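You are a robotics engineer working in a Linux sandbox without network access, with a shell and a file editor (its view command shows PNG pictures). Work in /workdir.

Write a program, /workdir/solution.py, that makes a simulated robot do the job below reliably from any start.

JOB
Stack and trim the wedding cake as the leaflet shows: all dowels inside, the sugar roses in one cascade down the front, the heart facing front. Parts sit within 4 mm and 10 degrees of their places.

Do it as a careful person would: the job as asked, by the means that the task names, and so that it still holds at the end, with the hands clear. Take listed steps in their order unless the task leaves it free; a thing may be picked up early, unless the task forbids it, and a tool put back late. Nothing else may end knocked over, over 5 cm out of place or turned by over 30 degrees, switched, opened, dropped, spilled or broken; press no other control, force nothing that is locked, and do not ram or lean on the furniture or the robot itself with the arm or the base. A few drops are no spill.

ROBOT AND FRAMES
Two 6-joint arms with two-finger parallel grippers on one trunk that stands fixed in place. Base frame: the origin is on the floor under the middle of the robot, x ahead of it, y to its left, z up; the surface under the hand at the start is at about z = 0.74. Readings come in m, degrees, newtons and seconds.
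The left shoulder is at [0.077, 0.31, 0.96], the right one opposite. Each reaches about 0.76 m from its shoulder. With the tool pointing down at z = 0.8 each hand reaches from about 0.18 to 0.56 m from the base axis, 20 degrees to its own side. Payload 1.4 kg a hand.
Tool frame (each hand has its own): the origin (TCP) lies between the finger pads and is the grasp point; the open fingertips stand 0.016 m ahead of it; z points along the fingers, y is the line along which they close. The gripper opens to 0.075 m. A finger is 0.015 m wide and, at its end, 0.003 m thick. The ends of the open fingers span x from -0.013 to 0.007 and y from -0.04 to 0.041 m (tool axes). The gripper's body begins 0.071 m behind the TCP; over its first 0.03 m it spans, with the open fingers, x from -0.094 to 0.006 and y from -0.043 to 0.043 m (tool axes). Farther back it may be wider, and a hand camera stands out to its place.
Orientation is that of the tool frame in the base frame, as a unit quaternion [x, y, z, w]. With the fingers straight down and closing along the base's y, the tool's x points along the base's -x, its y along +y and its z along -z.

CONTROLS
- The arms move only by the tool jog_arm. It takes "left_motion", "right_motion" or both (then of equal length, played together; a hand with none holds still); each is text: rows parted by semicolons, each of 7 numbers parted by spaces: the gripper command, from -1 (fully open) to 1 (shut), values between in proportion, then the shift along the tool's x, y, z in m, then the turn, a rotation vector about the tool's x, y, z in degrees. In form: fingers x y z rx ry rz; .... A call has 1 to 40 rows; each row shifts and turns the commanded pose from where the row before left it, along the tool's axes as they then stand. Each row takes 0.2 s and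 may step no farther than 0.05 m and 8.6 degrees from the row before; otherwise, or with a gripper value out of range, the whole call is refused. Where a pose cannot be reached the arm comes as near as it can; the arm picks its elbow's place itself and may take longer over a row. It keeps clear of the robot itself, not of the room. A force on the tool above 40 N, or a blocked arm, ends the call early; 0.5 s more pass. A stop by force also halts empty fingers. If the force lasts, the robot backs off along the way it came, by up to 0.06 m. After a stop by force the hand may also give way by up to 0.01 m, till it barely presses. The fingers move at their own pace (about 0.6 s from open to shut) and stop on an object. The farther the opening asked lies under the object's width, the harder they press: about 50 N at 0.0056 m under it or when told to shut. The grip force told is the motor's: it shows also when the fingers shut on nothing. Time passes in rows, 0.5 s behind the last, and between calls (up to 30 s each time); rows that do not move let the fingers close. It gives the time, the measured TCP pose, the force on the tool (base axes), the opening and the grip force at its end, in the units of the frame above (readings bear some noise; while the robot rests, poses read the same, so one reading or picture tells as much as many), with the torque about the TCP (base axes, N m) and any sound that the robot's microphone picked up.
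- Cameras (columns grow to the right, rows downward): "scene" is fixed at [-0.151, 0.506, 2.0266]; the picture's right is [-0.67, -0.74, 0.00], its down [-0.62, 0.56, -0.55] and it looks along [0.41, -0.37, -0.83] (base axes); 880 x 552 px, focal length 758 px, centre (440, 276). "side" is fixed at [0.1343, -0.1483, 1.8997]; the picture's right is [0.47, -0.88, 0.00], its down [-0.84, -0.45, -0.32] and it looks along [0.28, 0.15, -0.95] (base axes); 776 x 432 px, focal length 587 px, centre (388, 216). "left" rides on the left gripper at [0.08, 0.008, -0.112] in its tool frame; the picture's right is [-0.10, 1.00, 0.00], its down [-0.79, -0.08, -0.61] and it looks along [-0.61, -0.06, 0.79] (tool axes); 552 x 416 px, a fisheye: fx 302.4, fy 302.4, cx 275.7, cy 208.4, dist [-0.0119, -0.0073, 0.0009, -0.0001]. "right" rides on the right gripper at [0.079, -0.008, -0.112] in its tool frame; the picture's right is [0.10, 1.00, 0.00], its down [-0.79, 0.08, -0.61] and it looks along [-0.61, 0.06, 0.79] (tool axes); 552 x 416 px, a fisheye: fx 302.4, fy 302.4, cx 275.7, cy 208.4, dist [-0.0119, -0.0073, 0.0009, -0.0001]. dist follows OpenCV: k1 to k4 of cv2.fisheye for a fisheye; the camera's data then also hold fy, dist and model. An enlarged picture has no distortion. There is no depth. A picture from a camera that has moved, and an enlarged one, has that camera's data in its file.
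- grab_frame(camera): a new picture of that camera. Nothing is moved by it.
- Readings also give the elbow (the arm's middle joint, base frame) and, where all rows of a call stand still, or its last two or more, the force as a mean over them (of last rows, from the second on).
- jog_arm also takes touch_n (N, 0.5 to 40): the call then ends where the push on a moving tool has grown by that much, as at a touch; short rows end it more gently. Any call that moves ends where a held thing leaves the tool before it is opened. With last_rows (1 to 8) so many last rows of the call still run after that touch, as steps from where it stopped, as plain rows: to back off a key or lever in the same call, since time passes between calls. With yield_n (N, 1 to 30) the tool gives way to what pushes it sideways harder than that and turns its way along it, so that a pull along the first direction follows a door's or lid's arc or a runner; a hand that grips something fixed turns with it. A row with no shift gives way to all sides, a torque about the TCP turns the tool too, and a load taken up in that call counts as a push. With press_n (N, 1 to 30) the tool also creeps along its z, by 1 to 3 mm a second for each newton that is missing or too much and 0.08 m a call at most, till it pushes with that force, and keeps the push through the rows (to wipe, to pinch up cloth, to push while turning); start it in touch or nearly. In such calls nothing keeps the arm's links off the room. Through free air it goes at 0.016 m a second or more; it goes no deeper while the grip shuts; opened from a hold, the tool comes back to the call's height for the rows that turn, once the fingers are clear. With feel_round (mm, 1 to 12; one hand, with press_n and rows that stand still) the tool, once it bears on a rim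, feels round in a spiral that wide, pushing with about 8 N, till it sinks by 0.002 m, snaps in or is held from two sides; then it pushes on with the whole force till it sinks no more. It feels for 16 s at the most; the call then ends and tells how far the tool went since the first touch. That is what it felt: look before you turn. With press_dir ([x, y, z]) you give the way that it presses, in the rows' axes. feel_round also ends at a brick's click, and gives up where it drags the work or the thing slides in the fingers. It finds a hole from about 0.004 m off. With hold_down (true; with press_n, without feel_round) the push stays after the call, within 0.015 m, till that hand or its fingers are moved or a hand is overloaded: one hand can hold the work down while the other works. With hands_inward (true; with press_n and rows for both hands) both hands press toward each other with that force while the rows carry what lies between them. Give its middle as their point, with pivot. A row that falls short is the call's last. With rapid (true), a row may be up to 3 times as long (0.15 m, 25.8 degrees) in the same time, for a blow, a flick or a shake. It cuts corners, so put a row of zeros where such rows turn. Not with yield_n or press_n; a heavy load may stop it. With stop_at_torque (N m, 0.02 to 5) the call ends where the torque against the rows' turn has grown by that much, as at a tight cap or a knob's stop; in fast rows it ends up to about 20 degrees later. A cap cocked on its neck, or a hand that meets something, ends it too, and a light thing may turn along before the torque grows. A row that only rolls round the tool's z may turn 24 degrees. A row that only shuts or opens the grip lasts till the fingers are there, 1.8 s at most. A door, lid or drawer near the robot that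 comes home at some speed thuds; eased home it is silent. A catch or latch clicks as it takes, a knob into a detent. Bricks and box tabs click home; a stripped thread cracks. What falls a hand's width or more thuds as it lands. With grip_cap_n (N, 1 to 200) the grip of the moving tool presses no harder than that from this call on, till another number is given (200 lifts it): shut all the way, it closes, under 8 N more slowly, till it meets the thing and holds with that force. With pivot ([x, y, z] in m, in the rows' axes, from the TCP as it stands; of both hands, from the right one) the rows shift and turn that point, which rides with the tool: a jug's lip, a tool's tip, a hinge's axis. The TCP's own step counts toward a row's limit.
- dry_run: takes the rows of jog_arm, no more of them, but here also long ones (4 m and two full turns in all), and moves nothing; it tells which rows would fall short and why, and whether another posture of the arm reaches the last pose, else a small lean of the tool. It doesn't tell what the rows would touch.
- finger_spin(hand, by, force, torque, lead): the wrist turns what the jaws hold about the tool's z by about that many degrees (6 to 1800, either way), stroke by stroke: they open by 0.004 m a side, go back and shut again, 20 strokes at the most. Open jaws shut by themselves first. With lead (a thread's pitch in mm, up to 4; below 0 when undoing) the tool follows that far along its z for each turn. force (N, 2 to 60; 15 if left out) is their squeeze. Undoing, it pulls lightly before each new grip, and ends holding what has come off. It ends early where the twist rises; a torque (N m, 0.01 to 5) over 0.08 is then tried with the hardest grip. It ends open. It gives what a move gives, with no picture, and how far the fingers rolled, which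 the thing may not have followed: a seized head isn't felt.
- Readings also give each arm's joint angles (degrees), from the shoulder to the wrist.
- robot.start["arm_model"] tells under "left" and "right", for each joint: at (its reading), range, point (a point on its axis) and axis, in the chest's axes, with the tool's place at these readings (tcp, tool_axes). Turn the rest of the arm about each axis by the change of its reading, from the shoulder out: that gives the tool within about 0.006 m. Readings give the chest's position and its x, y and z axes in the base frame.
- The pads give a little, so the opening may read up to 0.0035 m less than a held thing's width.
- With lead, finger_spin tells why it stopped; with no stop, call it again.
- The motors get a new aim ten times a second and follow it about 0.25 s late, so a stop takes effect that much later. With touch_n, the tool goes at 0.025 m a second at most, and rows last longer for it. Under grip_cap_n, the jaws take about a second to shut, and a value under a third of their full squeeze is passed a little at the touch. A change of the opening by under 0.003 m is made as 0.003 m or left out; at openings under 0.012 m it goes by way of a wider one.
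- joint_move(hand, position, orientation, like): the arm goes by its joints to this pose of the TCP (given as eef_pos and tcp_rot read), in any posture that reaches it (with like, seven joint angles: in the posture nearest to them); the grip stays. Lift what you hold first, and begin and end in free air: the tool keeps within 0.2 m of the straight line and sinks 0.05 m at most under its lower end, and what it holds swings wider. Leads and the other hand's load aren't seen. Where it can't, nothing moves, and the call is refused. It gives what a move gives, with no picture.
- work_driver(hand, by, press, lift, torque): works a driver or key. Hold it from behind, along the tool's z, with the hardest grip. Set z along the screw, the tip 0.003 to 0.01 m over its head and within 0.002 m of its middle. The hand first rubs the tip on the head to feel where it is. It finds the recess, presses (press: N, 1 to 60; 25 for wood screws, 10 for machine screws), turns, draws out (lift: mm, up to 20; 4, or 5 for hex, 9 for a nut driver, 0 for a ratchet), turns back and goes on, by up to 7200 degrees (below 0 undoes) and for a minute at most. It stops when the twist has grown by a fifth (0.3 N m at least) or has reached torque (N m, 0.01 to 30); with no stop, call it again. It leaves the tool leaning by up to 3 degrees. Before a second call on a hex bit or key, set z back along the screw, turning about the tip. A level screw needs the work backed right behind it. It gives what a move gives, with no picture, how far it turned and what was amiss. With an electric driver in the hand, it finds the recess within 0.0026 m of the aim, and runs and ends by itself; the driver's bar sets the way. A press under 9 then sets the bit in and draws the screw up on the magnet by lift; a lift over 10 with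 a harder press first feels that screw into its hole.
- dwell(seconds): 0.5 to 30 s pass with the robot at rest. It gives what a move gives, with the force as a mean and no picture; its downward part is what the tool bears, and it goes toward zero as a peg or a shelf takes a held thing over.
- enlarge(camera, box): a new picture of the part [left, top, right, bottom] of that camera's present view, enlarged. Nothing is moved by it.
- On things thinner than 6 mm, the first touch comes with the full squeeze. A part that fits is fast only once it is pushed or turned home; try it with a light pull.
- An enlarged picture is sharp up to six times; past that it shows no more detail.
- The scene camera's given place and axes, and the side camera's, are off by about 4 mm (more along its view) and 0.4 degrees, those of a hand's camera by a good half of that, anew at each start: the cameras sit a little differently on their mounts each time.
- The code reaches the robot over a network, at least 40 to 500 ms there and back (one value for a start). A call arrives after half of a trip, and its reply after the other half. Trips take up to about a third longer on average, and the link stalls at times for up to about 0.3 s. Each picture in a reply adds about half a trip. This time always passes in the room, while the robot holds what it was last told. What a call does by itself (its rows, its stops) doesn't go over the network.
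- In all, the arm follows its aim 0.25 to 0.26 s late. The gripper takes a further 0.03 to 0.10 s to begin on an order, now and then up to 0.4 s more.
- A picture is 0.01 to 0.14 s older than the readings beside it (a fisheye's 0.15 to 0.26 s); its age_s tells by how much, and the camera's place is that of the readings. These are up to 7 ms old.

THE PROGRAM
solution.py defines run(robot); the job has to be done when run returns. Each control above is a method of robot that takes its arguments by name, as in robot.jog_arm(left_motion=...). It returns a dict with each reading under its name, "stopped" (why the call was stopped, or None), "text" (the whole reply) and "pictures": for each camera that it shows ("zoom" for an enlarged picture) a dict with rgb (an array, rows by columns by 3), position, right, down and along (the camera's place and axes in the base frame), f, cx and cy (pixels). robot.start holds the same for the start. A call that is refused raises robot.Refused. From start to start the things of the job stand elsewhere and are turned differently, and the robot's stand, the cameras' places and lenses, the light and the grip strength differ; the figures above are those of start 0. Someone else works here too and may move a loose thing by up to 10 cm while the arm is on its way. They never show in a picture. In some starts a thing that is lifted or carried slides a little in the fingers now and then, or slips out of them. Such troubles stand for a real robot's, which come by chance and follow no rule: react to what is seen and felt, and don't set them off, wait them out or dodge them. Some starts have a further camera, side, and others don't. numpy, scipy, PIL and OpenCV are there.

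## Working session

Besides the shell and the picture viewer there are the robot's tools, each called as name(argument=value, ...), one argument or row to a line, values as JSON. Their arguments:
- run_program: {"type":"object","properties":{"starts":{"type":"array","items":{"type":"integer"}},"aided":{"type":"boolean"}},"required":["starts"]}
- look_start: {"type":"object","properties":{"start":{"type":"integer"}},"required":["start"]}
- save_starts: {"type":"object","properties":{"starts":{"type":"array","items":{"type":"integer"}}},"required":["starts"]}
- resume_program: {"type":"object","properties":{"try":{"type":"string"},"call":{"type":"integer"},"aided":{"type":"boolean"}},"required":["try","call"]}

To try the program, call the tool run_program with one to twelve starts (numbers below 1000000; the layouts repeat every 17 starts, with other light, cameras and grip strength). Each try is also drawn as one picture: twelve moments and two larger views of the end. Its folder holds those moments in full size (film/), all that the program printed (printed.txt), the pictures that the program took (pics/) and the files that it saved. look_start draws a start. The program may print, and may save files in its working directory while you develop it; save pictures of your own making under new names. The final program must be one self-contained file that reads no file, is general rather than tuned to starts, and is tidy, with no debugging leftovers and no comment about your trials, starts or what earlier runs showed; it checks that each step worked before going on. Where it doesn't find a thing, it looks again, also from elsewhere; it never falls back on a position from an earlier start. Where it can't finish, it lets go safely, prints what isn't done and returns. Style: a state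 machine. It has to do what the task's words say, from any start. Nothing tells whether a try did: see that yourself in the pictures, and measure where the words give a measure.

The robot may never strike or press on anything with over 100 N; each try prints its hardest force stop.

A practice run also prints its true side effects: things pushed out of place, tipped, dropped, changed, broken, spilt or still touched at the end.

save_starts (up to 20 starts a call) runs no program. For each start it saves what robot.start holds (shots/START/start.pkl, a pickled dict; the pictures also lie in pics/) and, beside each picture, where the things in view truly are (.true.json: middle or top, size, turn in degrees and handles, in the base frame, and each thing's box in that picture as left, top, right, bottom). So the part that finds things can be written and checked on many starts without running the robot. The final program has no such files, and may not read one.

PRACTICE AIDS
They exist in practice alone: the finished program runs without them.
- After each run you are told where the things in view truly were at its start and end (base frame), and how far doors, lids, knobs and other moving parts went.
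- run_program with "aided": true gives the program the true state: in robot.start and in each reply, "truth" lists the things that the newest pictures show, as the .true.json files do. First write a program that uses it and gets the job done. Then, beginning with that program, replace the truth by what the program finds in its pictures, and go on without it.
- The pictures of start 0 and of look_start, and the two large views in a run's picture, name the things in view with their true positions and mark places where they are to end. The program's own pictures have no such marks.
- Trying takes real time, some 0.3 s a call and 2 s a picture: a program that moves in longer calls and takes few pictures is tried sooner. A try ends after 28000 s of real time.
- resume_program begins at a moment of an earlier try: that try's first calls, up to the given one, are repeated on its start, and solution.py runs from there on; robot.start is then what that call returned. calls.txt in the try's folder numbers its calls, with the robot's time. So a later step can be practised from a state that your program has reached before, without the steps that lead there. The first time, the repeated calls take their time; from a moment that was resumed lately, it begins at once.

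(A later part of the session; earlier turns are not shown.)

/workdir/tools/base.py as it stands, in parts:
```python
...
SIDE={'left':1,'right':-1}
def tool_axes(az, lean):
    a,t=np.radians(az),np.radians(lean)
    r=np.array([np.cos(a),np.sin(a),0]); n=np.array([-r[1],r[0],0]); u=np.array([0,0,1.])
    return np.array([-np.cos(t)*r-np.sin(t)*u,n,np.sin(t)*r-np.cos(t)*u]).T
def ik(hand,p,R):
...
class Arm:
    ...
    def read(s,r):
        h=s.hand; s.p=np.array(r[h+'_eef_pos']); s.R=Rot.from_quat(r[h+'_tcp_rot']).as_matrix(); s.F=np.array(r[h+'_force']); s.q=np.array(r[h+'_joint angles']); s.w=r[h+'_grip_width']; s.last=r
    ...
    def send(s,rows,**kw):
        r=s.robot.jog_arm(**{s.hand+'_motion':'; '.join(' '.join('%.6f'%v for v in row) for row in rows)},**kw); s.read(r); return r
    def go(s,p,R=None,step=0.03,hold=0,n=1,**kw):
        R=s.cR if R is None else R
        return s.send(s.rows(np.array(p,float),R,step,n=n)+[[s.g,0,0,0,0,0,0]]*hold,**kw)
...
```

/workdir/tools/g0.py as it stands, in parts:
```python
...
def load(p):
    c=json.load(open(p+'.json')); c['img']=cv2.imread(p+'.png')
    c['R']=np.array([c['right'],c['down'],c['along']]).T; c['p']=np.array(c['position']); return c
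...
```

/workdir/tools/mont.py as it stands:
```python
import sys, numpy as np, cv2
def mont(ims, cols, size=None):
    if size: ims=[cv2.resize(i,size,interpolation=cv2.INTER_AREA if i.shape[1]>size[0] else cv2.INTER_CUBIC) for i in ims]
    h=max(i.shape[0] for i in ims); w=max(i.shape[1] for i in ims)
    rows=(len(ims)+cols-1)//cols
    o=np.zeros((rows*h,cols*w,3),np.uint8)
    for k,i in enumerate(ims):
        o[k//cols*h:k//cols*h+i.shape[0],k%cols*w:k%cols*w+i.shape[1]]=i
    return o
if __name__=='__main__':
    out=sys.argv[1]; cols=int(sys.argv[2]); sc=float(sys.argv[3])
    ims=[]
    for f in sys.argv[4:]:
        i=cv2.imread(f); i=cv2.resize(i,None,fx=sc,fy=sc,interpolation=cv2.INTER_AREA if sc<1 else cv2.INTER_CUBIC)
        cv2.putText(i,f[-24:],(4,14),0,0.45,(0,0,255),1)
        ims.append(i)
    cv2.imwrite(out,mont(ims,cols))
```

```bash
cd /workdir; R=$(ls -d runs/* | tail -1); cat $R/printed.txt | cut -c1-400; ls $R/pics
```

```text
/workdir/runs/003_start0 ['.link', 'solution.py', 'printed.txt', 'pics'] True
time: 2.5
left_eef_pos: [0.329, 0.2001, 1.0491]
left_tcp_rot: [0.172, 0.952, -0.047, 0.249]
left_force: [1.4, 1.8, 2.2]
left_torque: [-0.02, 0.13, -0.11]
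left_grip_width: 0.075
left_finger_force: 0.3
left_joint angles: [20.2, -12.4, 0.0, 101.9, 61.2, 89.6, -0.2]
left_elbow: [0.0248, 0.3131, 1.218]
right_eef_pos: [0.2526, -0.4735, 1.0067]
right_tcp_rot: [0.003, 1.0, -0.01, -0.001]
right_force: [1.1, 0.3, 0.0]
right_torque: [-0.05, 0.0, 0.01]
right_grip_width: 0.075
right_finger_force: 0.1
right_joint angles: [-35.7, 4.3, 0.0, 94.1, 81.0, 91.1, -35.3]
right_elbow: [0.092, -0.323, 1.2229]
left joints allow a turn about the tool's z of: [120.0, -120.0]
chest position: [-0.0001, 0.0, 0.9599]
chest axes: [[1.0, 0.0, 0.0], [0.0, 1.0, 0.0], [0.0, 0.0, 1.0]] ['stopped', 'text', 'time', 'left_eef_pos', 'left_tcp_rot', 'left_force', 'left_torque', 'left_grip_width', 'left_finger_force', 'left_joint angles', 'left_elbow', 'right_eef_pos', 'right_tcp_rot', 'right_force', 'right_torque', 'right_grip_width', 'right_finger_force', 'right_joint angles', 'right_elbow', "left joints allow a turn ab
 t 2.5 cmd [0.33 0.2  1.05] err mm [-1.   0.1 -0.9] rot [ 0.02  0.68 -0.54] F [1.4 1.8 2.2] q [ 20.2 -12.4   0.  101.9  61.2  89.6  -0.2] w 0.075 
(array([-45.6678,  24.6047,  95.0448,  15.3524,   0.4722,  -0.4722]), np.float64(0.39180147048104225))
 t 5.5 cmd [ 0.418 -0.065  0.93 ] err mm [-2.8  6.1  0.3] rot [0.62 0.25 0.84] F [-4.1  5.4  0. ] q [45.6 23.6  0.  96.1 15.9 91.2  0.8] w 0.075 
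real 0.71295166015625
real 0.8208231925964355
taken ['stopped', 'text', 'taken', 'truth', 'pictures']
real 0.587853193283081
2.59 times; it has an f, cx and cy of its own {'position': array([0.3231, 0.0407, 0.9545]), 'right': array([0.7435, 0.6648, 0.073 ]), 'down': array([ 0.0385, -0.1516,  0.9877]), 'along': array([ 0.6676, -0.7315, -0.1382]), 'f': 783.0, 'cx': 274.8, 'cy': 285.6, 'age_s': 0.23, 'rgb': (552, 552, 3)}
dwell t 9.3 cmd [ 0.418 -0.065  0.93 ] err mm [-2.9  5.7  0.5] rot [0.57 0.11 0.82] F [-2.5  3.5 -1.3] q [45.6 23.6  0.  96.1 15.9 91.2  0.8] w 0.075 
[1, 0, 0] t 10.3 cmd [ 0.419 -0.065  0.93 ] err mm [-3.3  5.3 -0.5] rot [0.61 0.2  0.8 ] F [-3.4  3.6 -0.7] q [45.6 23.8  0.  95.9 15.8 91.2  0.8] w 0.075 
[1, 0, 0] t 11.3 cmd [ 0.42  -0.065  0.93 ] err mm [-3.7  5.2 -0.2] rot [0.55 0.23 0.67] F [-2.5  3.  -0.4] q [45.6 23.9  0.  95.8 15.8 91.1  0.7] w 0.075 
[1, 0, 0] t 12.3 cmd [ 0.421 -0.065  0.93 ] err mm [-3.5  4.5  0.1] rot [0.49 0.09 0.64] F [-3.2  2.7 -0.4] q [45.6 24.1  0.  95.5 15.9 91.1  0.7] w 0.075 
[1, 0, 0] t 13.4 cmd [ 0.422 -0.065  0.93 ] err mm [-4.2  3.3 -0.1] rot [0.53 0.07 0.54] F [-2.4  2.1 -0.7] q [45.6 24.3  0.  95.2 15.9 91.   0.6] w 0.075 
[1, 0, 0] t 14.4 cmd [ 0.423 -0.065  0.93 ] err mm [-4.3  3.9 -0.3] rot [0.53 0.07 0.54] F [-3.7  3.4 -0.2] q [45.5 24.4  0.  95.2 15.9 91.   0.5] w 0.075 
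[1, 0, 0] t 15.4 cmd [ 0.424 -0.065  0.93 ] err mm [-3.5  3.2  1. ] rot [ 0.37 -0.09  0.77] F [-1.2  0.4 -0.4] q [45.4 24.5  0.  94.8 15.9 90.9  0.5] w 0.075 
[1, 0, 0] t 16.4 cmd [ 0.423 -0.065  0.93 ] err mm [-2.8  3.   1. ] rot [ 0.31 -0.07  0.63] F [-2.2  1.8 -0.1] q [45.4 24.5  0.  94.8 15.9 90.9  0.5] w 0.075 
[1, 0, 0] t 17.5 cmd [ 0.422 -0.065  0.93 ] err mm [-2.2  2.6  1.3] rot [ 0.31 -0.07  0.63] F [-2.2  1.2  0.6] q [45.5 24.5  0.  94.8 15.8 91.   0.5] w 0.075 
[1, 0, 0] t 18.5 cmd [ 0.421 -0.065  0.93 ] err mm [-1.5  2.2  1.3] rot [ 0.34 -0.12  0.5 ] F [-1.6  0.3 -0.7] q [45.5 24.5  0.  94.8 15.8 91.   0.5] w 0.075 
[1, 0, 0] t 19.6 cmd [ 0.42  -0.065  0.93 ] err mm [-1.   1.9  1.2] rot [ 0.34 -0.12  0.5 ] F [-0.5 -0.5  0.3] q [45.6 24.5  0.  94.8 15.8 91.   0.5] w 0.075 
[1, 0, 0] t 20.6 cmd [ 0.419 -0.065  0.93 ] err mm [0.  1.4 1.3] rot [ 0.28 -0.26  0.47] F [ 1.8 -1.7  1.6] q [45.6 24.5  0.  94.9 15.6 91.   0.5] w 0.075 
[1, 0, 0] t 21.6 cmd [ 0.418 -0.065  0.93 ] err mm [0.6 1.4 0.8] rot [ 0.34 -0.12  0.5 ] F [ 2.9 -1.1  0.6] q [45.7 24.5  0.  95.  15.6 91.   0.5] w 0.075 
[0, 1, 0] t 22.6 cmd [ 0.418 -0.064  0.93 ] err mm [0.9 0.5 0.7] rot [ 0.28 -0.1   0.36] F [ 2.  -1.6  1.5] q [45.6 24.5  0.  95.  15.6 91.   0.5] w 0.075 
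[0, 1, 0] t 23.7 cmd [ 0.418 -0.063  0.93 ] err mm [-0.2  1.  -1.7] rot [0.48 0.1  0.41] F [ 2.9 -2.8  0.4] q [45.6 24.4  0.  95.5 15.5 91.   0.5] w 0.075 
[0, 1, 0] t 24.7 cmd [ 0.418 -0.062  0.93 ] err mm [-0.3 -0.  -1.8] rot [0.48 0.1  0.41] F [ 1.8 -1.9  1.3] q [45.6 24.4  0.  95.5 15.5 91.   0.5] w 0.075 
[0, 1, 0] t 25.8 cmd [ 0.418 -0.061  0.93 ] err mm [ 0.2  0.3 -2.7] rot [0.57 0.17 0.53] F [ 3.2 -2.8  0.5] q [45.5 24.4  0.  95.6 15.5 90.9  0.5] w 0.075 
[0, 1, 0] t 26.8 cmd [ 0.418 -0.06   0.93 ] err mm [-0.2  0.4 -4.4] rot [0.67 0.29 0.45] F [ 2.1 -3.4  0.2] q [45.4 24.4  0.  96.  15.3 90.9  0.4] w 0.075 
[0, 1, 0] t 27.8 cmd [ 0.418 -0.059  0.93 ] err mm [-1.   0.3 -6.3] rot [0.85 0.45 0.46] F [ 2.8 -3.5  0.1] q [45.4 24.4  0.  96.3 15.2 90.9  0.4] w 0.075 
[0, 1, 0] t 28.9 cmd [ 0.418 -0.06   0.93 ] err mm [-1.1  1.1 -6.3] rot [0.92 0.35 0.56] F [ 2.5 -2.3 -0.8] q [45.4 24.4  0.  96.3 15.2 90.9  0.4] w 0.075 
[0, 1, 0] t 29.9 cmd [ 0.418 -0.061  0.93 ] err mm [-1.4  1.9 -6.4] rot [0.81 0.35 0.48] F [ 0.6 -2.   0.1] q [45.5 24.4  0.  96.3 15.2 90.9  0.4] w 0.075 
[0, 1, 0] t 31.0 cmd [ 0.418 -0.062  0.93 ] err mm [-1.8  2.5 -6.4] rot [0.81 0.35 0.48] F [ 0.3 -1.   0.1] q [45.6 24.4  0.  96.3 15.2 90.9  0.4] w 0.075 
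[0, 1, 0] t 32.0 cmd [ 0.418 -0.063  0.93 ] err mm [-2.1  3.  -6.1] rot [0.85 0.33 0.38] F [ 0.8  1.2 -0.8] q [45.6 24.4  0.  96.3 15.2 90.9  0.4] w 0.075 
[0, 1, 0] t 33.0 cmd [ 0.418 -0.064  0.93 ] err mm [-2.3  3.7 -6. ] rot [0.85 0.33 0.38] F [ 0.4  1.1 -0.2] q [45.6 24.4  0.  96.3 15.2 90.9  0.5] w 0.075 
[0, 1, 0] t 34.2 cmd [ 0.418 -0.065  0.93 ] err mm [-2.5  4.1 -5.8] rot [0.85 0.33 0.38] F [-1.5  2.4 -1.1] q [45.7 24.4  0.  96.2 15.2 90.9  0.5] w 0.075 
[0, 0, 1] t 35.3 cmd [ 0.418 -0.065  0.931] err mm [-1.9  4.1 -6.1] rot [0.74 0.33 0.3 ] F [-3.1  3.3 -2.1] q [45.6 24.4  0.  96.1 15.3 90.9  0.4] w 0.075 
[0, 0, 1] t 36.3 cmd [ 0.418 -0.065  0.932] err mm [-2.3  3.8 -6.7] rot [0.7  0.24 0.31] F [-2.2  2.7 -0.9] q [45.7 24.4  0.  96.1 15.2 90.9  0.5] w 0.075 
[0, 0, 1] t 37.4 cmd [ 0.418 -0.065  0.933] err mm [-1.6  3.5 -7. ] rot [0.54 0.14 0.25] F [-1.7  1.4 -0.9] q [45.7 24.4  0.  95.9 15.2 90.9  0.5] w 0.075 
[0, 0, 1] t 38.4 cmd [ 0.418 -0.065  0.934] err mm [-0.7  2.5 -5.8] rot [ 0.42 -0.04  0.38] F [-1.7  2.2 -1.5] q [45.7 24.4  0.  95.5 15.4 90.9  0.5] w 0.075 
[0, 0, 1] t 39.4 cmd [ 0.418 -0.065  0.935] err mm [-0.9  2.6 -6.8] rot [0.5  0.04 0.27] F [-1.7  0.7 -1.7] q [45.7 24.4  0.  95.5 15.5 90.9  0.5] w 0.075 
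[0, 0, 1] t 40.5 cmd [ 0.418 -0.065  0.936] err mm [-0.6  2.2 -6.4] rot [ 0.46 -0.06  0.28] F [-1.5  2.  -2.2] q [45.7 24.4  0.  95.2 15.7 90.9  0.5] w 0.075 
[0, 0, 1] t 41.5 cmd [ 0.418 -0.065  0.935] err mm [-0.6  2.1 -5.2] rot [ 0.46 -0.06  0.28] F [-0.2  1.3 -1.7] q [45.7 24.4  0.  95.2 15.7 90.9  0.5] w 0.075 
[0, 0, 1] t 42.6 cmd [ 0.418 -0.065  0.934] err mm [-0.7  2.  -4.3] rot [ 0.46 -0.06  0.28] F [-0.1  0.9 -0.2] q [45.7 24.4  0.  95.2 15.7 90.9  0.5] w 0.075 
[0, 0, 1] t 43.6 cmd [ 0.418 -0.065  0.933] err mm [-0.7  2.  -3.2] rot [ 0.46 -0.06  0.28] F [-1.2  0.2 -1. ] q [45.7 24.4  0.  95.2 15.7 90.9  0.5] w 0.075 
[0, 0, 1] t 44.6 cmd [ 0.418 -0.065  0.932] err mm [-0.7  1.9 -2.2] rot [ 0.46 -0.06  0.28] F [ 1.1  0.4 -0.3] q [45.7 24.4  0.  95.2 15.7 90.9  0.5] w 0.075 
[0, 0, 1] t 45.6 cmd [ 0.418 -0.065  0.931] err mm [-0.8  1.9 -1.3] rot [ 0.46 -0.06  0.28] F [-0.2  0.9 -0.1] q [45.7 24.4  0.  95.2 15.7 90.9  0.5] w 0.075 
[0, 0, 1] t 46.6 cmd [ 0.418 -0.065  0.93 ] err mm [-0.8  1.8 -0.3] rot [ 0.46 -0.06  0.28] F [0.9 0.2 0.3] q [45.7 24.4  0.  95.2 15.7 90.9  0.5] w 0.075 
{'stopped': None, 'text': 'left hand would fall short: row 1 (row 1: the arm is stretched; short by 0.066 m and 0.0 degrees; no clear posture reaches the last pose from here)', 'left hand would fall short': 'row 1 (row 1: the arm is stretched; short by 0.066 m and 0.0 degrees; no clear posture reaches the last pose from here)', 'truth': [{'name': 'long dowel', 'centre': [0.578, 0.251, 0.786], 'siz
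 t 49.0 cmd [ 0.418 -0.065  0.93 ] err mm [-0.3  0.1  0.7] rot [ 0.05 -0.21  0.11] F [ 0.5 -0.6  1. ] q [45.7 24.4  0.  95.2 15.3 90.7  0.5] w 0.0 
000_left.json
000_left.png
000_right.json
000_right.png
000_scene.json
000_scene.png
000_side.json
000_side.png
004_left.json
004_left.png
005_zoom.json
005_zoom.png
006_scene.json
006_scene.png
007_side.json
007_side.png
055_left.json
055_left.png
056_zoom.json
056_zoom.png
```

```bash
cd /workdir; P=runs/003_start0/pics; python3 tools/mont.py my/m1.png 3 1 $P/004_left.png $P/005_zoom.png $P/006_scene.png $P/055_left.png $P/056_zoom.png $P/007_side.png; cat $P/004_left.json; echo; cat $P/005_zoom.json
```

```text
{"position": [0.3231, 0.0407, 0.9545], "right": [0.7434, 0.6648, 0.073], "down": [0.0386, -0.1516, 0.9877], "along": [0.6677, -0.7314, -0.1383], "f": 302.4, "cx": 275.7, "cy": 208.4, "fy": 302.4, "dist": [-0.0119, -0.0073, 0.0009, -0.0001], "model": "fisheye", "age_s": 0.228}
{"position": [0.3231, 0.0407, 0.9545], "right": [0.7435, 0.6648, 0.073], "down": [0.0385, -0.1516, 0.9877], "along": [0.6676, -0.7315, -0.1382], "f": 783.0, "cx": 274.8, "cy": 285.6, "age_s": 0.23}
```

View /workdir/my/m1.png

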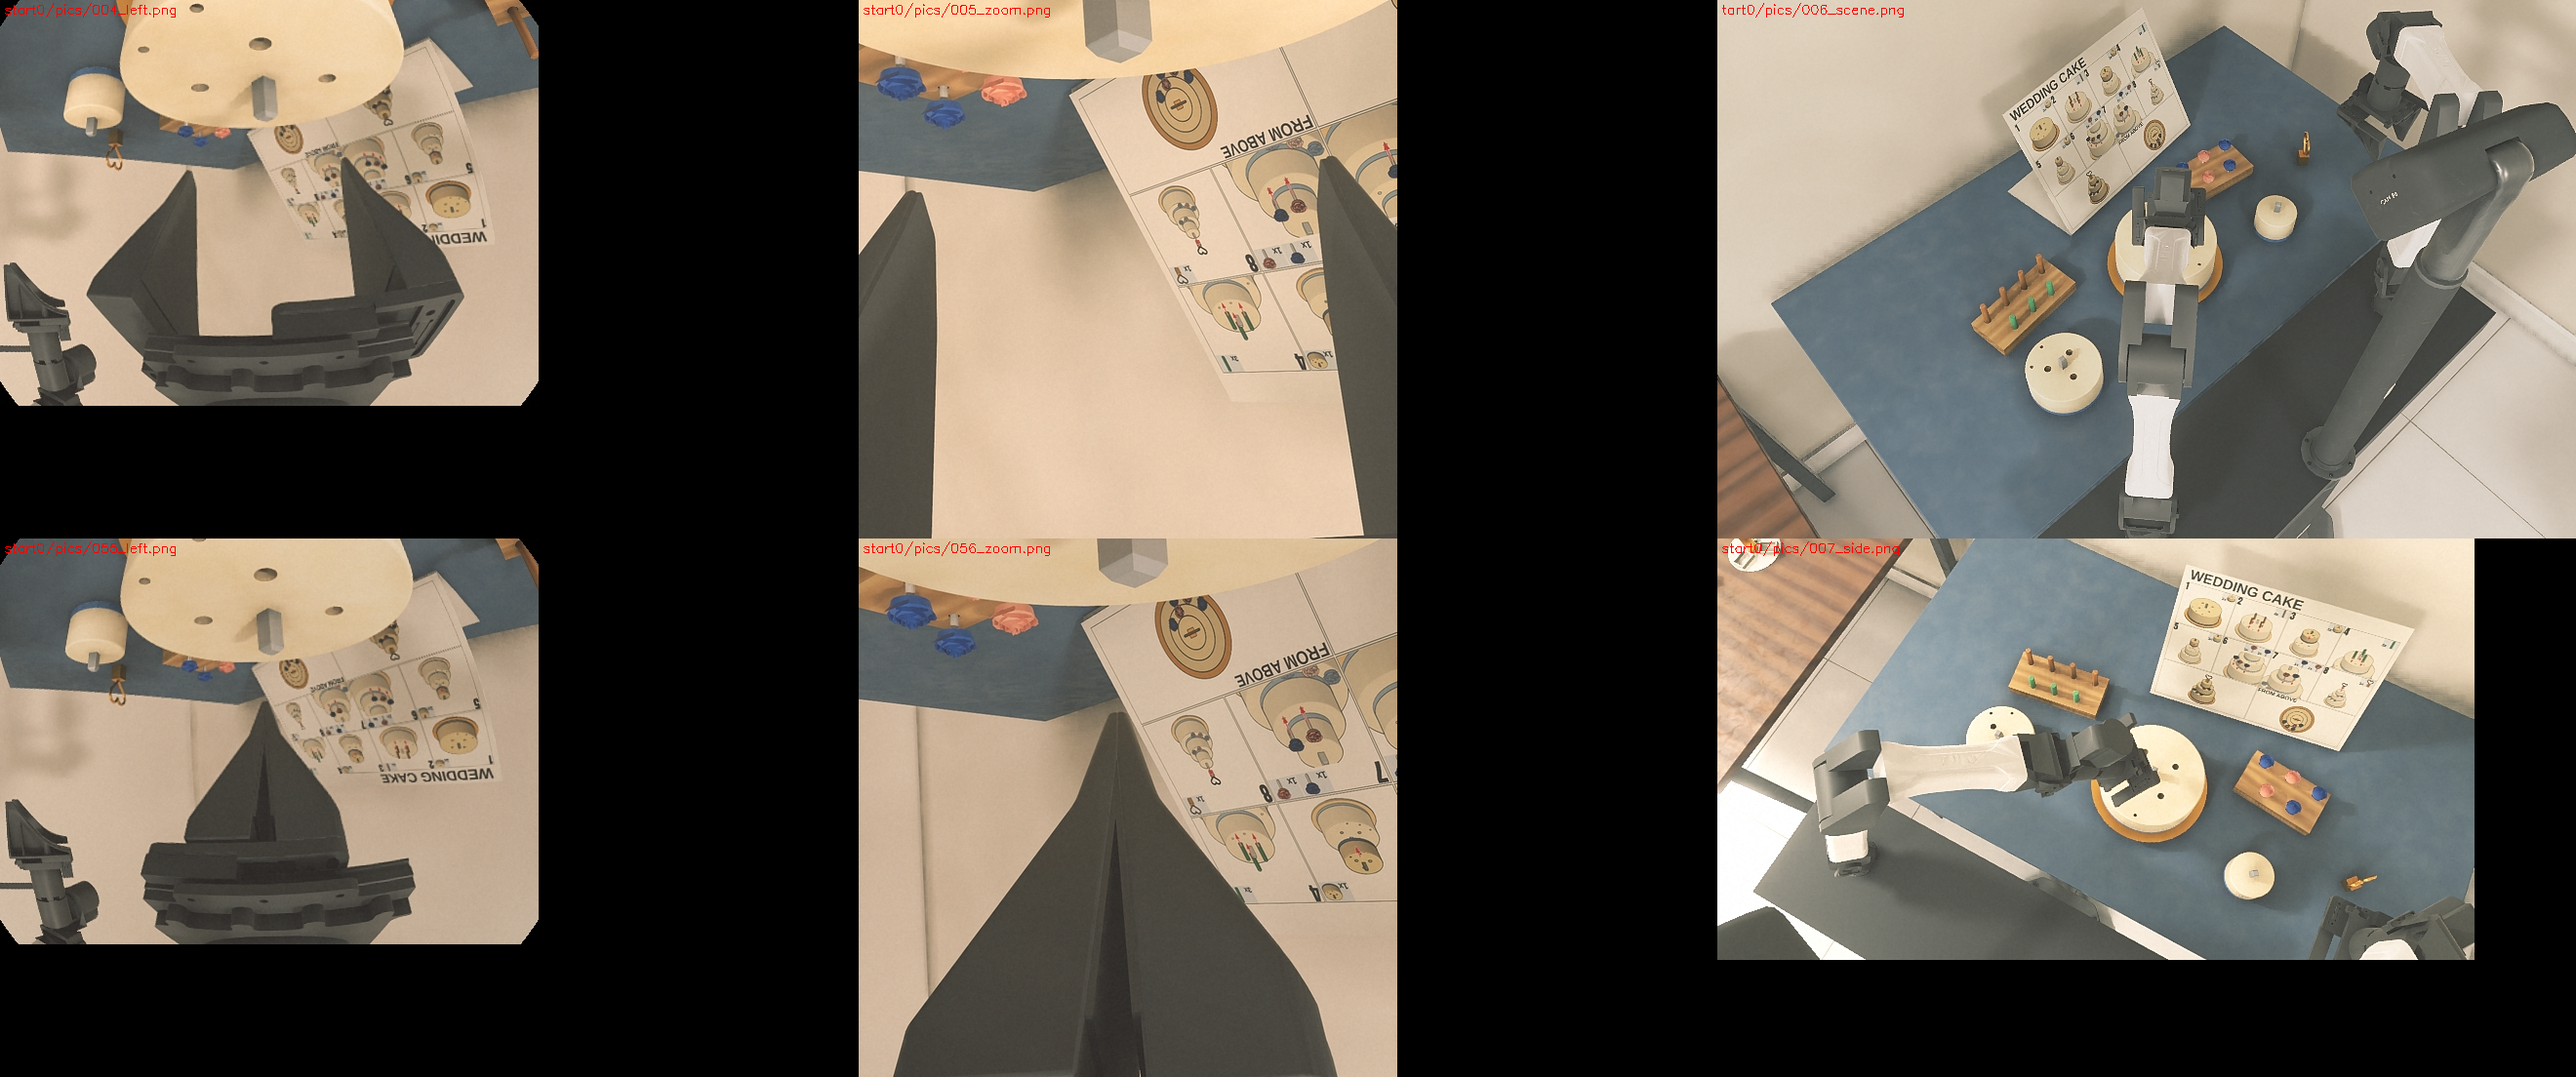

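```bash
cd /workdir; cat > tools/e1.py <<'E'
def run(robot):
    L=Arm(robot,'left'); rng=np.random.default_rng(0)
    L.go([0.33,0.2,1.05],tool_axes(-20,30))
    P=np.array([0.418,-0.065,0.95]); R=tool_axes(-45,45)
    L.go(P,R)
    def e(): return '%5.1f %5.1f %5.1f |'%tuple((L.p-T)*1000)
    Z=[[L.g,0,0,0,0,0,0]]
    for mode in ('hold3','hold10','dwell','grip','slow','dither','dither2','iter'):
        print(mode)
        for k in range(5):
            T=P+rng.uniform(-0.03,0.03,3); s=''
            L.go(T,step=0.004 if mode=='slow' else 0.03); s+=e(); t0=L.last['time']
            for j in range(3):
                if mode=='hold3': L.send(Z*3)
                if mode=='hold10': L.send(Z*10)
                if mode=='dwell': L.read(robot.dwell(seconds=2))
                if mode=='grip': L.g=-0.5-0.3*(j%2); L.go(T,n=3)
                if mode=='slow': L.send(Z)
                if mode=='dither':
                    rows=[]
                    for a in (6,-5,4,-3,2,-1,0): rows+=L.rows(T+np.array([1,0.3,0.5])*a*0.001,R)
                    L.send(rows)
                if mode=='dither2':
                    rows=[]
                    for i,a in enumerate(np.linspace(4,0,16)): rows+=L.rows(T+np.array([np.cos(i*np.pi/2),np.sin(i*np.pi/2),np.cos(i*np.pi)*0.7])*a*0.001,R)
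                    L.send(rows)
                if mode=='iter':
                    L.go(L.cp+T-L.p); s+=e(); L.go(L.cp+T-L.p)
                s+=e()
            print('  ',s,round(L.last['time']-t0,1))
            L.g=-1;Z=[[L.g,0,0,0,0,0,0]]
E
cat tools/base.py tools/e1.py > solution.py
```

```text
(no output)
```

run_program(
  starts=[0],
)

```text
start 0: the program ran to its end; ended at 336 s after 177 calls; force stops 0; side effects: none; picture: runs/004_start0/film.png
truly, at the start (base frame, m): long dowel middle [0.578, 0.251, 0.786], turned -82.0 degrees; long dowel middle [0.585, 0.202, 0.786], turned -82.0 degrees; long dowel middle [0.592, 0.152, 0.786], turned -82.0 degrees; long dowel middle [0.599, 0.103, 0.786], turned -82.0 degrees; medium cake tier middle [0.388, 0.21, 0.786], turned 90.0 degrees; short dowel middle [0.532, 0.219, 0.777], turned -82.0 degrees; short dowel middle [0.539, 0.17, 0.777], turned -82.0 degrees; short dowel middle [0.546, 0.12, 0.777], turned -82.0 degrees; small cake tier middle [0.375, -0.352, 0.78], turned -147.0 degrees; blue sugar rose middle [0.599, -0.29, 0.775], turned -96.0 degrees; pink sugar rose middle [0.592, -0.349, 0.775], turned -96.0 degrees; blue sugar rose middle [0.586, -0.409, 0.775], turned -96.0 degrees; pink sugar rose middle [0.542, -0.314, 0.775], turned -96.0 degrees; blue sugar rose middle [0.535, -0.373, 0.775], turned -96.0 degrees; heart topper middle [0.457, -0.537, 0.78], turned 138.0 degrees; sugar flower block middle [0.565, -0.346, 0.754], turned -96.0 degrees
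truly, at the end (base frame, m): long dowel middle [0.578, 0.251, 0.786], turned -82.0 degrees; long dowel middle [0.585, 0.202, 0.786], turned -82.0 degrees; long dowel middle [0.592, 0.152, 0.786], turned -82.0 degrees; long dowel middle [0.599, 0.103, 0.786], turned -82.0 degrees; medium cake tier middle [0.388, 0.21, 0.786], turned 90.0 degrees; short dowel middle [0.532, 0.219, 0.777], turned -82.0 degrees; short dowel middle [0.539, 0.17, 0.777], turned -82.0 degrees; short dowel middle [0.546, 0.12, 0.777], turned -82.0 degrees; small cake tier middle [0.375, -0.352, 0.78], turned -147.0 degrees; blue sugar rose middle [0.599, -0.29, 0.775], turned -96.0 degrees; pink sugar rose middle [0.592, -0.349, 0.775], turned -96.0 degrees; blue sugar rose middle [0.586, -0.409, 0.775], turned -96.0 degrees; pink sugar rose middle [0.542, -0.314, 0.775], turned -96.0 degrees; blue sugar rose middle [0.535, -0.373, 0.775], turned -96.0 degrees; heart topper middle [0.457, -0.537, 0.78], turned 138.0 degrees; large cake tier middle [0.45, -0.1, 0.81], turned -90.0 degrees
-2.8   1.3   2.1 | -2.8   1.1   2.5 | -2.7   0.9   2.6 | -2.9   0.5   2.5 | 8.6
grip
    -3.6  -0.6   3.6 | -3.2  -0.8   3.1 | -3.0  -0.9   3.2 | -2.9  -0.8   3.3 | 4.8
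     0.2   0.0  -4.3 | -0.1  -0.2  -4.6 |  0.1  -0.1  -4.7 | -0.2  -0.2  -4.6 | 4.7
    -1.8  -2.1   8.3 | -1.4  -1.5   7.2 | -1.4  -1.4   6.9 | -1.6  -1.3   6.7 | 5.0
    -1.8   1.1   3.8 | -1.6   0.5   4.0 | -1.5   0.6   4.1 | -1.4   0.6   4.1 | 4.9
    -5.6   3.0   1.2 | -4.8   2.2   1.5 | -4.1   1.6   2.2 | -4.0   1.5   2.3 | 4.9
slow
    -0.7   1.0  -7.4 | -0.9   0.9  -7.5 | -0.9   0.9  -7.5 | -1.0   0.9  -7.5 | 3.1
    -2.7   0.2 -14.2 | -2.6   0.2 -14.0 | -2.5   0.2 -13.8 | -2.4   0.2 -13.7 | 3.2
    -1.9  -0.1  -5.9 | -1.9  -0.0  -6.0 | -1.9   0.1  -6.0 | -1.9   0.1  -6.0 | 3.1
    -0.2   2.5  -6.8 | -0.2   2.3  -6.8 | -0.2   2.2  -6.7 | -0.2   2.1  -6.6 | 3.1
    -1.5   0.1   5.0 | -1.7   0.3   4.8 | -1.7   0.4   4.7 | -1.7   0.5   4.6 | 3.1
dither
    -1.4   3.0   2.9 | -1.2   0.5   3.3 | -1.4   0.9   2.6 | -1.3   1.4   2.3 | 6.7
    -5.5   3.3   1.1 | -0.7   2.0   3.1 | -1.4   2.1   1.6 | -1.1   1.3   2.6 | 6.7
    -0.8   1.8  -8.9 | -2.1   1.0  -8.2 | -2.1   0.8  -8.1 | -1.2   1.3  -7.6 | 6.7
    -1.9   0.1  -6.6 | -1.3   2.4  -7.8 | -1.4   1.6  -7.2 | -1.5   1.6  -6.8 | 6.8
    -0.9   3.3   3.2 | -1.8   1.0   3.8 | -1.9   0.9   3.1 | -1.4   0.6   2.5 | 6.8
dither2
    -1.7   0.1  -5.4 | -1.7   2.5  -5.6 | -1.5   1.7  -4.1 | -1.4   1.4  -3.9 | 12.2
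    -1.5   3.6 -10.5 | -1.1   0.9  -5.7 | -1.7   1.2  -5.9 | -2.2   0.6  -5.6 | 12.3
    -0.9   0.7  -5.1 | -3.0   0.8  -6.1 | -2.7   0.7  -5.7 | -3.0   0.7  -4.7 | 12.2
    -7.7   3.4  -0.4 | -2.8   0.3   2.3 | -2.9   0.1   2.0 | -2.9   0.2   1.3 | 12.1
    -4.3  -0.8  -9.9 | -3.4   1.2  -6.3 | -3.5   0.6  -5.9 | -3.7   1.0  -6.3 | 12.1
iter
    -5.3   1.3  -8.6 |  0.2  -2.2   9.0 | -0.3  -0.9   3.6 | -0.9   0.0  -1.3 | -0.7   0.2  -1.3 | -0.6   0.2  -1.4 | -0.4   0.2  -1.2 | 6.3
    -3.2   0.4  -6.3 | -3.2   1.9  -6.5 |  1.1  -2.2   6.9 |  1.2  -1.4   3.8 | -0.7   1.1  -2.8 | -0.8   0.9  -3.1 |  0.1  -0.4   0.4 | 6.2
    -2.3   0.1   6.5 | -1.1  -0.3  -1.8 | -0.9   0.0  -1.7 | -0.8   0.0  -1.6 | -0.3   0.7  -1.7 |  0.3  -0.8   0.7 |  0.5  -0.7   0.6 | 6.2
    -5.5   0.8   1.7 | -0.7  -0.5  -0.3 |  0.7  -0.6   0.3 |  0.7  -0.5   0.3 |  0.7  -0.4   0.3 |  0.6  -0.5   0.2 |  0.5  -0.5   0.2 | 6.2
    -2.8  -0.7  -5.6 | -2.3   1.6  -6.2 | -0.8  -0.2  -0.4 |  0.0  -0.6   0.9 |  0.1  -0.5   1.1 |  0.1  -0.5   1.2 |  0.2  -0.5   1.1 | 6.2
```

```bash
cd /workdir; R=$(ls -d runs/* | tail -1); cat $R/printed.txt | cut -c1-400
```

```text
hold3
    -2.6   5.2   0.4 | -2.3   4.7   0.8 | -2.2   4.8   1.0 | -2.1   4.6   1.1 | 4.4
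     3.5  -1.9  -1.7 |  3.3  -1.7  -2.0 |  3.1  -1.7  -2.0 |  3.0  -1.7  -2.1 | 4.4
    -5.8   3.5  -0.2 | -5.7   3.4   0.1 | -5.5   3.4   0.2 | -5.4   3.4   0.3 | 4.4
    -1.1  -1.9  10.3 | -1.7  -1.0   9.1 | -1.7  -0.9   8.9 | -1.7  -0.8   8.8 | 4.3
    -2.9   1.8   4.3 | -3.1   1.6   4.2 | -3.1   1.5   4.3 | -3.0   1.5   4.3 | 4.2
hold10
    -1.9  -1.7  -3.7 | -2.0  -1.5  -4.1 | -2.1  -1.3  -4.2 | -2.1  -1.2  -4.2 | 8.6
    -5.0   5.6  -2.5 | -5.0   5.4  -2.2 | -4.9   5.1  -2.0 | -4.7   4.7  -1.7 | 8.5
    -2.1   1.2 -11.8 | -2.2   0.8 -11.4 | -2.3   0.6 -10.9 | -2.3   0.5 -10.5 | 8.5
    -3.3  -0.0   1.9 | -3.1   0.1   2.0 | -2.9  -0.0   2.2 | -2.6   0.2   2.5 | 8.5
    -2.0  -0.7  10.9 | -2.0  -0.5  10.5 | -2.0  -0.0  10.0 | -2.1   0.2   9.6 | 8.7
dwell
    -0.9   0.3   9.2 | -1.2   0.3   8.7 | -1.4  -0.0   8.1 | -1.4   0.1   7.8 | 8.5
    -2.4  -3.9  -3.5 | -2.2  -3.7  -3.8 | -2.1  -3.5  -3.8 | -2.1  -3.4  -3.8 | 8.5
     0.9  -4.4  -1.7 |  0.6  -3.6  -2.4 |  0.5  -3.5  -2.4 |  0.5  -3.3  -2.5 | 8.5
    -1.1   0.2   8.9 | -1.2   0.0   7.2 | -1.3   0.0   6.9 | -1.4   0.0   6.7 | 8.5
    -2.8   1.3   2.1 | -2.8   1.1   2.5 | -2.7   0.9   2.6 | -2.9   0.5   2.5 | 8.6
grip
    -3.6  -0.6   3.6 | -3.2  -0.8   3.1 | -3.0  -0.9   3.2 | -2.9  -0.8   3.3 | 4.8
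     0.2   0.0  -4.3 | -0.1  -0.2  -4.6 |  0.1  -0.1  -4.7 | -0.2  -0.2  -4.6 | 4.7
    -1.8  -2.1   8.3 | -1.4  -1.5   7.2 | -1.4  -1.4   6.9 | -1.6  -1.3   6.7 | 5.0
    -1.8   1.1   3.8 | -1.6   0.5   4.0 | -1.5   0.6   4.1 | -1.4   0.6   4.1 | 4.9
    -5.6   3.0   1.2 | -4.8   2.2   1.5 | -4.1   1.6   2.2 | -4.0   1.5   2.3 | 4.9
slow
    -0.7   1.0  -7.4 | -0.9   0.9  -7.5 | -0.9   0.9  -7.5 | -1.0   0.9  -7.5 | 3.1
    -2.7   0.2 -14.2 | -2.6   0.2 -14.0 | -2.5   0.2 -13.8 | -2.4   0.2 -13.7 | 3.2
    -1.9  -0.1  -5.9 | -1.9  -0.0  -6.0 | -1.9   0.1  -6.0 | -1.9   0.1  -6.0 | 3.1
    -0.2   2.5  -6.8 | -0.2   2.3  -6.8 | -0.2   2.2  -6.7 | -0.2   2.1  -6.6 | 3.1
    -1.5   0.1   5.0 | -1.7   0.3   4.8 | -1.7   0.4   4.7 | -1.7   0.5   4.6 | 3.1
dither
    -1.4   3.0   2.9 | -1.2   0.5   3.3 | -1.4   0.9   2.6 | -1.3   1.4   2.3 | 6.7
    -5.5   3.3   1.1 | -0.7   2.0   3.1 | -1.4   2.1   1.6 | -1.1   1.3   2.6 | 6.7
    -0.8   1.8  -8.9 | -2.1   1.0  -8.2 | -2.1   0.8  -8.1 | -1.2   1.3  -7.6 | 6.7
    -1.9   0.1  -6.6 | -1.3   2.4  -7.8 | -1.4   1.6  -7.2 | -1.5   1.6  -6.8 | 6.8
    -0.9   3.3   3.2 | -1.8   1.0   3.8 | -1.9   0.9   3.1 | -1.4   0.6   2.5 | 6.8
dither2
    -1.7   0.1  -5.4 | -1.7   2.5  -5.6 | -1.5   1.7  -4.1 | -1.4   1.4  -3.9 | 12.2
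    -1.5   3.6 -10.5 | -1.1   0.9  -5.7 | -1.7   1.2  -5.9 | -2.2   0.6  -5.6 | 12.3
    -0.9   0.7  -5.1 | -3.0   0.8  -6.1 | -2.7   0.7  -5.7 | -3.0   0.7  -4.7 | 12.2
    -7.7   3.4  -0.4 | -2.8   0.3   2.3 | -2.9   0.1   2.0 | -2.9   0.2   1.3 | 12.1
    -4.3  -0.8  -9.9 | -3.4   1.2  -6.3 | -3.5   0.6  -5.9 | -3.7   1.0  -6.3 | 12.1
iter
    -5.3   1.3  -8.6 |  0.2  -2.2   9.0 | -0.3  -0.9   3.6 | -0.9   0.0  -1.3 | -0.7   0.2  -1.3 | -0.6   0.2  -1.4 | -0.4   0.2  -1.2 | 6.3
    -3.2   0.4  -6.3 | -3.2   1.9  -6.5 |  1.1  -2.2   6.9 |  1.2  -1.4   3.8 | -0.7   1.1  -2.8 | -0.8   0.9  -3.1 |  0.1  -0.4   0.4 | 6.2
    -2.3   0.1   6.5 | -1.1  -0.3  -1.8 | -0.9   0.0  -1.7 | -0.8   0.0  -1.6 | -0.3   0.7  -1.7 |  0.3  -0.8   0.7 |  0.5  -0.7   0.6 | 6.2
    -5.5   0.8   1.7 | -0.7  -0.5  -0.3 |  0.7  -0.6   0.3 |  0.7  -0.5   0.3 |  0.7  -0.4   0.3 |  0.6  -0.5   0.2 |  0.5  -0.5   0.2 | 6.2
    -2.8  -0.7  -5.6 | -2.3   1.6  -6.2 | -0.8  -0.2  -0.4 |  0.0  -0.6   0.9 |  0.1  -0.5   1.1 |  0.1  -0.5   1.2 |  0.2  -0.5   1.1 | 6.2
```

```bash
cd /workdir; cat >> tools/base.py <<'E'
def fk(hand,q):
    az,sh,el,wr,beta,roll=np.radians(q); el-=np.radians(13.75); wr+=np.radians(13.75)
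    r=np.array([np.cos(az),np.sin(az),0]); n=np.array([-r[1],r[0],0]); u=np.array([0,0,1.])
    D=lambda a: np.sin(a)*r+np.cos(a)*u
    phi=sh+el+wr
    w=np.array([0.06,0.3*SIDE[hand],0.96])+0.02*r+0.26404*D(sh)+0.25225*D(sh+el)+0.0738*D(phi)
    z=np.cos(beta)*D(phi)+np.sin(beta)*n; ax=np.cos(phi)*r-np.sin(phi)*u
    x=np.cos(roll)*ax+np.sin(roll)*np.cross(z,ax); R=np.array([x,np.cross(z,x),z]).T
    return w+R@np.array([0.044,0,0.1664]),R
E
cat > tools/e1.py <<'E'
def run(robot):
    log=[]
    for hand,sg in (('left',1),('right',-1)):
        L=Arm(robot,hand); rng=np.random.default_rng(0)
        home=(L.cp.copy(),L.cR.copy())
        az=-45 if sg>0 else 30
        L.go([0.33,0.2*sg,1.05],tool_axes(-20*sg,30))
        P=np.array([0.44,-0.095,0.93]); R=tool_axes(az,35)
        L.go(P,R); q0=ik(hand,P,R)[0]; q=q0.copy()
        for k in range(90):
            sc=[0.3,1,2][(k//10)%3]
            q=q0+(q-q0)*0.8+rng.normal(0,1,6)*sc*np.array([1,0.6,0.6,1,1,1.5])
            q[1:3]=np.clip(q[1:3],q0[1:3]-4,q0[1:3]+1.5)
            p,R=fk(hand,q); L.go(p,R,n=[1,3][k//45])
            pic=robot.grab_frame(camera=hand)['pictures'][hand] if k<45 else None
            log.append(dict(hand=hand,qc=q.copy(),p=L.p,R=L.R,q=L.q,F=L.F,pic=pic,t=L.last['time']))
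        L.go([0.33,0.2*sg,1.05],tool_axes(-20*sg,30)); L.go(*home)
    pickle.dump(log,open('log.pkl','wb'))
E
cat tools/base.py tools/e1.py > solution.py; python3 -c "
from solution import *
P=np.array([0.44,-0.095,0.93]); R=tool_axes(-30,35); q=ik('left',P,R)[0]; print(q,fk('left',q),R)"
```

```text
[-48.0312  42.4389  61.7398  42.1649  10.2266 -14.9306] (array([ 0.44 , -0.095,  0.93 ]), array([[-0.7094,  0.5   ,  0.4967],
       [ 0.4096,  0.866 , -0.2868],
       [-0.5736,  0.    , -0.8192]])) [[-0.7094  0.5     0.4967]
 [ 0.4096  0.866  -0.2868]
 [-0.5736  0.     -0.8192]]
```

run_program(
  starts=[0,2],
)

```text
start 0: the program ran to its end; ended at 292 s after 278 calls; force stops 0; side effects: none; picture: runs/005_start0/film.png
truly, at the start (base frame, m): long dowel middle [0.578, 0.251, 0.786], turned -82.0 degrees; long dowel middle [0.585, 0.202, 0.786], turned -82.0 degrees; long dowel middle [0.592, 0.152, 0.786], turned -82.0 degrees; long dowel middle [0.599, 0.103, 0.786], turned -82.0 degrees; medium cake tier middle [0.388, 0.21, 0.786], turned 90.0 degrees; short dowel middle [0.532, 0.219, 0.777], turned -82.0 degrees; short dowel middle [0.539, 0.17, 0.777], turned -82.0 degrees; short dowel middle [0.546, 0.12, 0.777], turned -82.0 degrees; small cake tier middle [0.375, -0.352, 0.78], turned -147.0 degrees; blue sugar rose middle [0.599, -0.29, 0.775], turned -96.0 degrees; pink sugar rose middle [0.592, -0.349, 0.775], turned -96.0 degrees; blue sugar rose middle [0.586, -0.409, 0.775], turned -96.0 degrees; pink sugar rose middle [0.542, -0.314, 0.775], turned -96.0 degrees; blue sugar rose middle [0.535, -0.373, 0.775], turned -96.0 degrees; heart topper middle [0.457, -0.537, 0.78], turned 138.0 degrees; sugar flower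 block middle [0.565, -0.346, 0.754], turned -96.0 degrees
truly, at the end (base frame, m): long dowel middle [0.578, 0.251, 0.786], turned -82.0 degrees; long dowel middle [0.585, 0.202, 0.786], turned -82.0 degrees; long dowel middle [0.592, 0.152, 0.786], turned -82.0 degrees; long dowel middle [0.599, 0.103, 0.786], turned -82.0 degrees; medium cake tier middle [0.388, 0.21, 0.786], turned 90.0 degrees; short dowel middle [0.532, 0.219, 0.777], turned -82.0 degrees; short dowel middle [0.539, 0.17, 0.777], turned -82.0 degrees; short dowel middle [0.546, 0.12, 0.777], turned -82.0 degrees; small cake tier middle [0.375, -0.352, 0.78], turned -147.0 degrees; blue sugar rose middle [0.599, -0.29, 0.775], turned -96.0 degrees; pink sugar rose middle [0.592, -0.349, 0.775], turned -96.0 degrees; blue sugar rose middle [0.586, -0.409, 0.775], turned -96.0 degrees; pink sugar rose middle [0.542, -0.314, 0.775], turned -96.0 degrees; blue sugar rose middle [0.535, -0.373, 0.775], turned -96.0 degrees; heart topper middle [0.457, -0.537, 0.78], turned 138.0 degrees; sugar flower block middle [0.565, -0.346, 0.754], turned -96.0 degrees

start 2: the program ran to its end; ended at 228 s after 278 calls; force stops 0; side effects: none; picture: runs/005_start2/film.png
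truly, at the start (base frame, m): long dowel middle [0.616, 0.224, 0.786], turned -100.0 degrees; long dowel middle [0.607, 0.175, 0.786], turned -100.0 degrees; long dowel middle [0.598, 0.126, 0.786], turned -100.0 degrees; long dowel middle [0.589, 0.077, 0.786], turned -100.0 degrees; medium cake tier middle [0.36, 0.12, 0.786], turned -84.0 degrees; short dowel middle [0.562, 0.208, 0.777], turned -100.0 degrees; short dowel middle [0.554, 0.159, 0.777], turned -100.0 degrees; short dowel middle [0.545, 0.11, 0.777], turned -100.0 degrees; small cake tier middle [0.315, -0.431, 0.78], turned -31.0 degrees; blue sugar rose middle [0.529, -0.319, 0.775], turned -115.0 degrees; pink sugar rose middle [0.504, -0.373, 0.775], turned -115.0 degrees; blue sugar rose middle [0.478, -0.427, 0.775], turned -115.0 degrees; pink sugar rose middle [0.468, -0.323, 0.775], turned -115.0 degrees; blue sugar rose middle [0.442, -0.377, 0.775], turned -115.0 degrees; heart topper middle [0.588, -0.499, 0.78], turned 169.0 degrees; large cake tier middle [0.45, -0.1, 0.81], turned -90.0 degrees
truly, at the end (base frame, m): long dowel middle [0.616, 0.224, 0.786], turned -100.0 degrees; long dowel middle [0.607, 0.175, 0.786], turned -100.0 degrees; long dowel middle [0.598, 0.126, 0.786], turned -100.0 degrees; long dowel middle [0.589, 0.077, 0.786], turned -100.0 degrees; medium cake tier middle [0.36, 0.12, 0.786], turned -84.0 degrees; short dowel middle [0.562, 0.208, 0.777], turned -100.0 degrees; short dowel middle [0.554, 0.159, 0.777], turned -100.0 degrees; short dowel middle [0.545, 0.11, 0.777], turned -100.0 degrees; small cake tier middle [0.315, -0.431, 0.78], turned -31.0 degrees; blue sugar rose middle [0.529, -0.319, 0.775], turned -115.0 degrees; pink sugar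 rose middle [0.504, -0.373, 0.775], turned -115.0 degrees; blue sugar rose middle [0.478, -0.427, 0.775], turned -115.0 degrees; pink sugar rose middle [0.468, -0.323, 0.775], turned -115.0 degrees; blue sugar rose middle [0.442, -0.377, 0.775], turned -115.0 degrees; heart topper middle [0.588, -0.499, 0.78], turned 169.0 degrees; large cake tier middle [0.45, -0.1, 0.81], turned -90.0 degrees
```

```bash
cd /workdir; ls runs; cat > tools/a1.py <<'E'
import sys; sys.path.insert(0,'tools')
from base import *
import glob
from PIL import Image
def plot(series,path,W=400,H=260):
    ims=[]
    for name,x,y in series:
        im=np.full((H,W,3),255,np.uint8); xm=np.abs(x).max()*1.05; ym=np.abs(y).max()*1.05
        cv2.line(im,(W//2,0),(W//2,H),(200,200,200)); cv2.line(im,(0,H//2),(W,H//2),(200,200,200))
        for k,(a,b) in enumerate(zip(x,y)): cv2.circle(im,(int(W/2+a/xm*W/2),int(H/2-b/ym*H/2)),2,(255,0,0) if k<44 else (0,0,255),-1)
        cv2.putText(im,f'{name} x+-{xm:.2f} y+-{ym:.2f}',(4,14),0,0.45,(0,0,0)); cv2.rectangle(im,(0,0),(W-1,H-1),(0,0,0)); ims.append(im)
    from mont import mont
    cv2.imwrite(path,mont(ims,6))
if __name__=='__main__':
  S=[]
  for f in sorted(glob.glob('runs/*/log.pkl'))[-2:]:
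    log=pickle.load(open(f,'rb'))
    for hand in('left','right'):
        l=[e for e in log if e['hand']==hand]
        qc=np.array([e['qc'] for e in l]); q=np.array([ik(hand,e['p'],e['R'])[0] for e in l])
        for j in range(6): S.append((f'{hand} j{j}',(qc[1:,j]-q[:-1,j]),qc[1:,j]-q[1:,j]))
  plot(S,'my/m1.png',300,240)
E
python3 tools/a1.py
```

```text
002_start0
003_start0
004_start0
005_start0
005_start2
```

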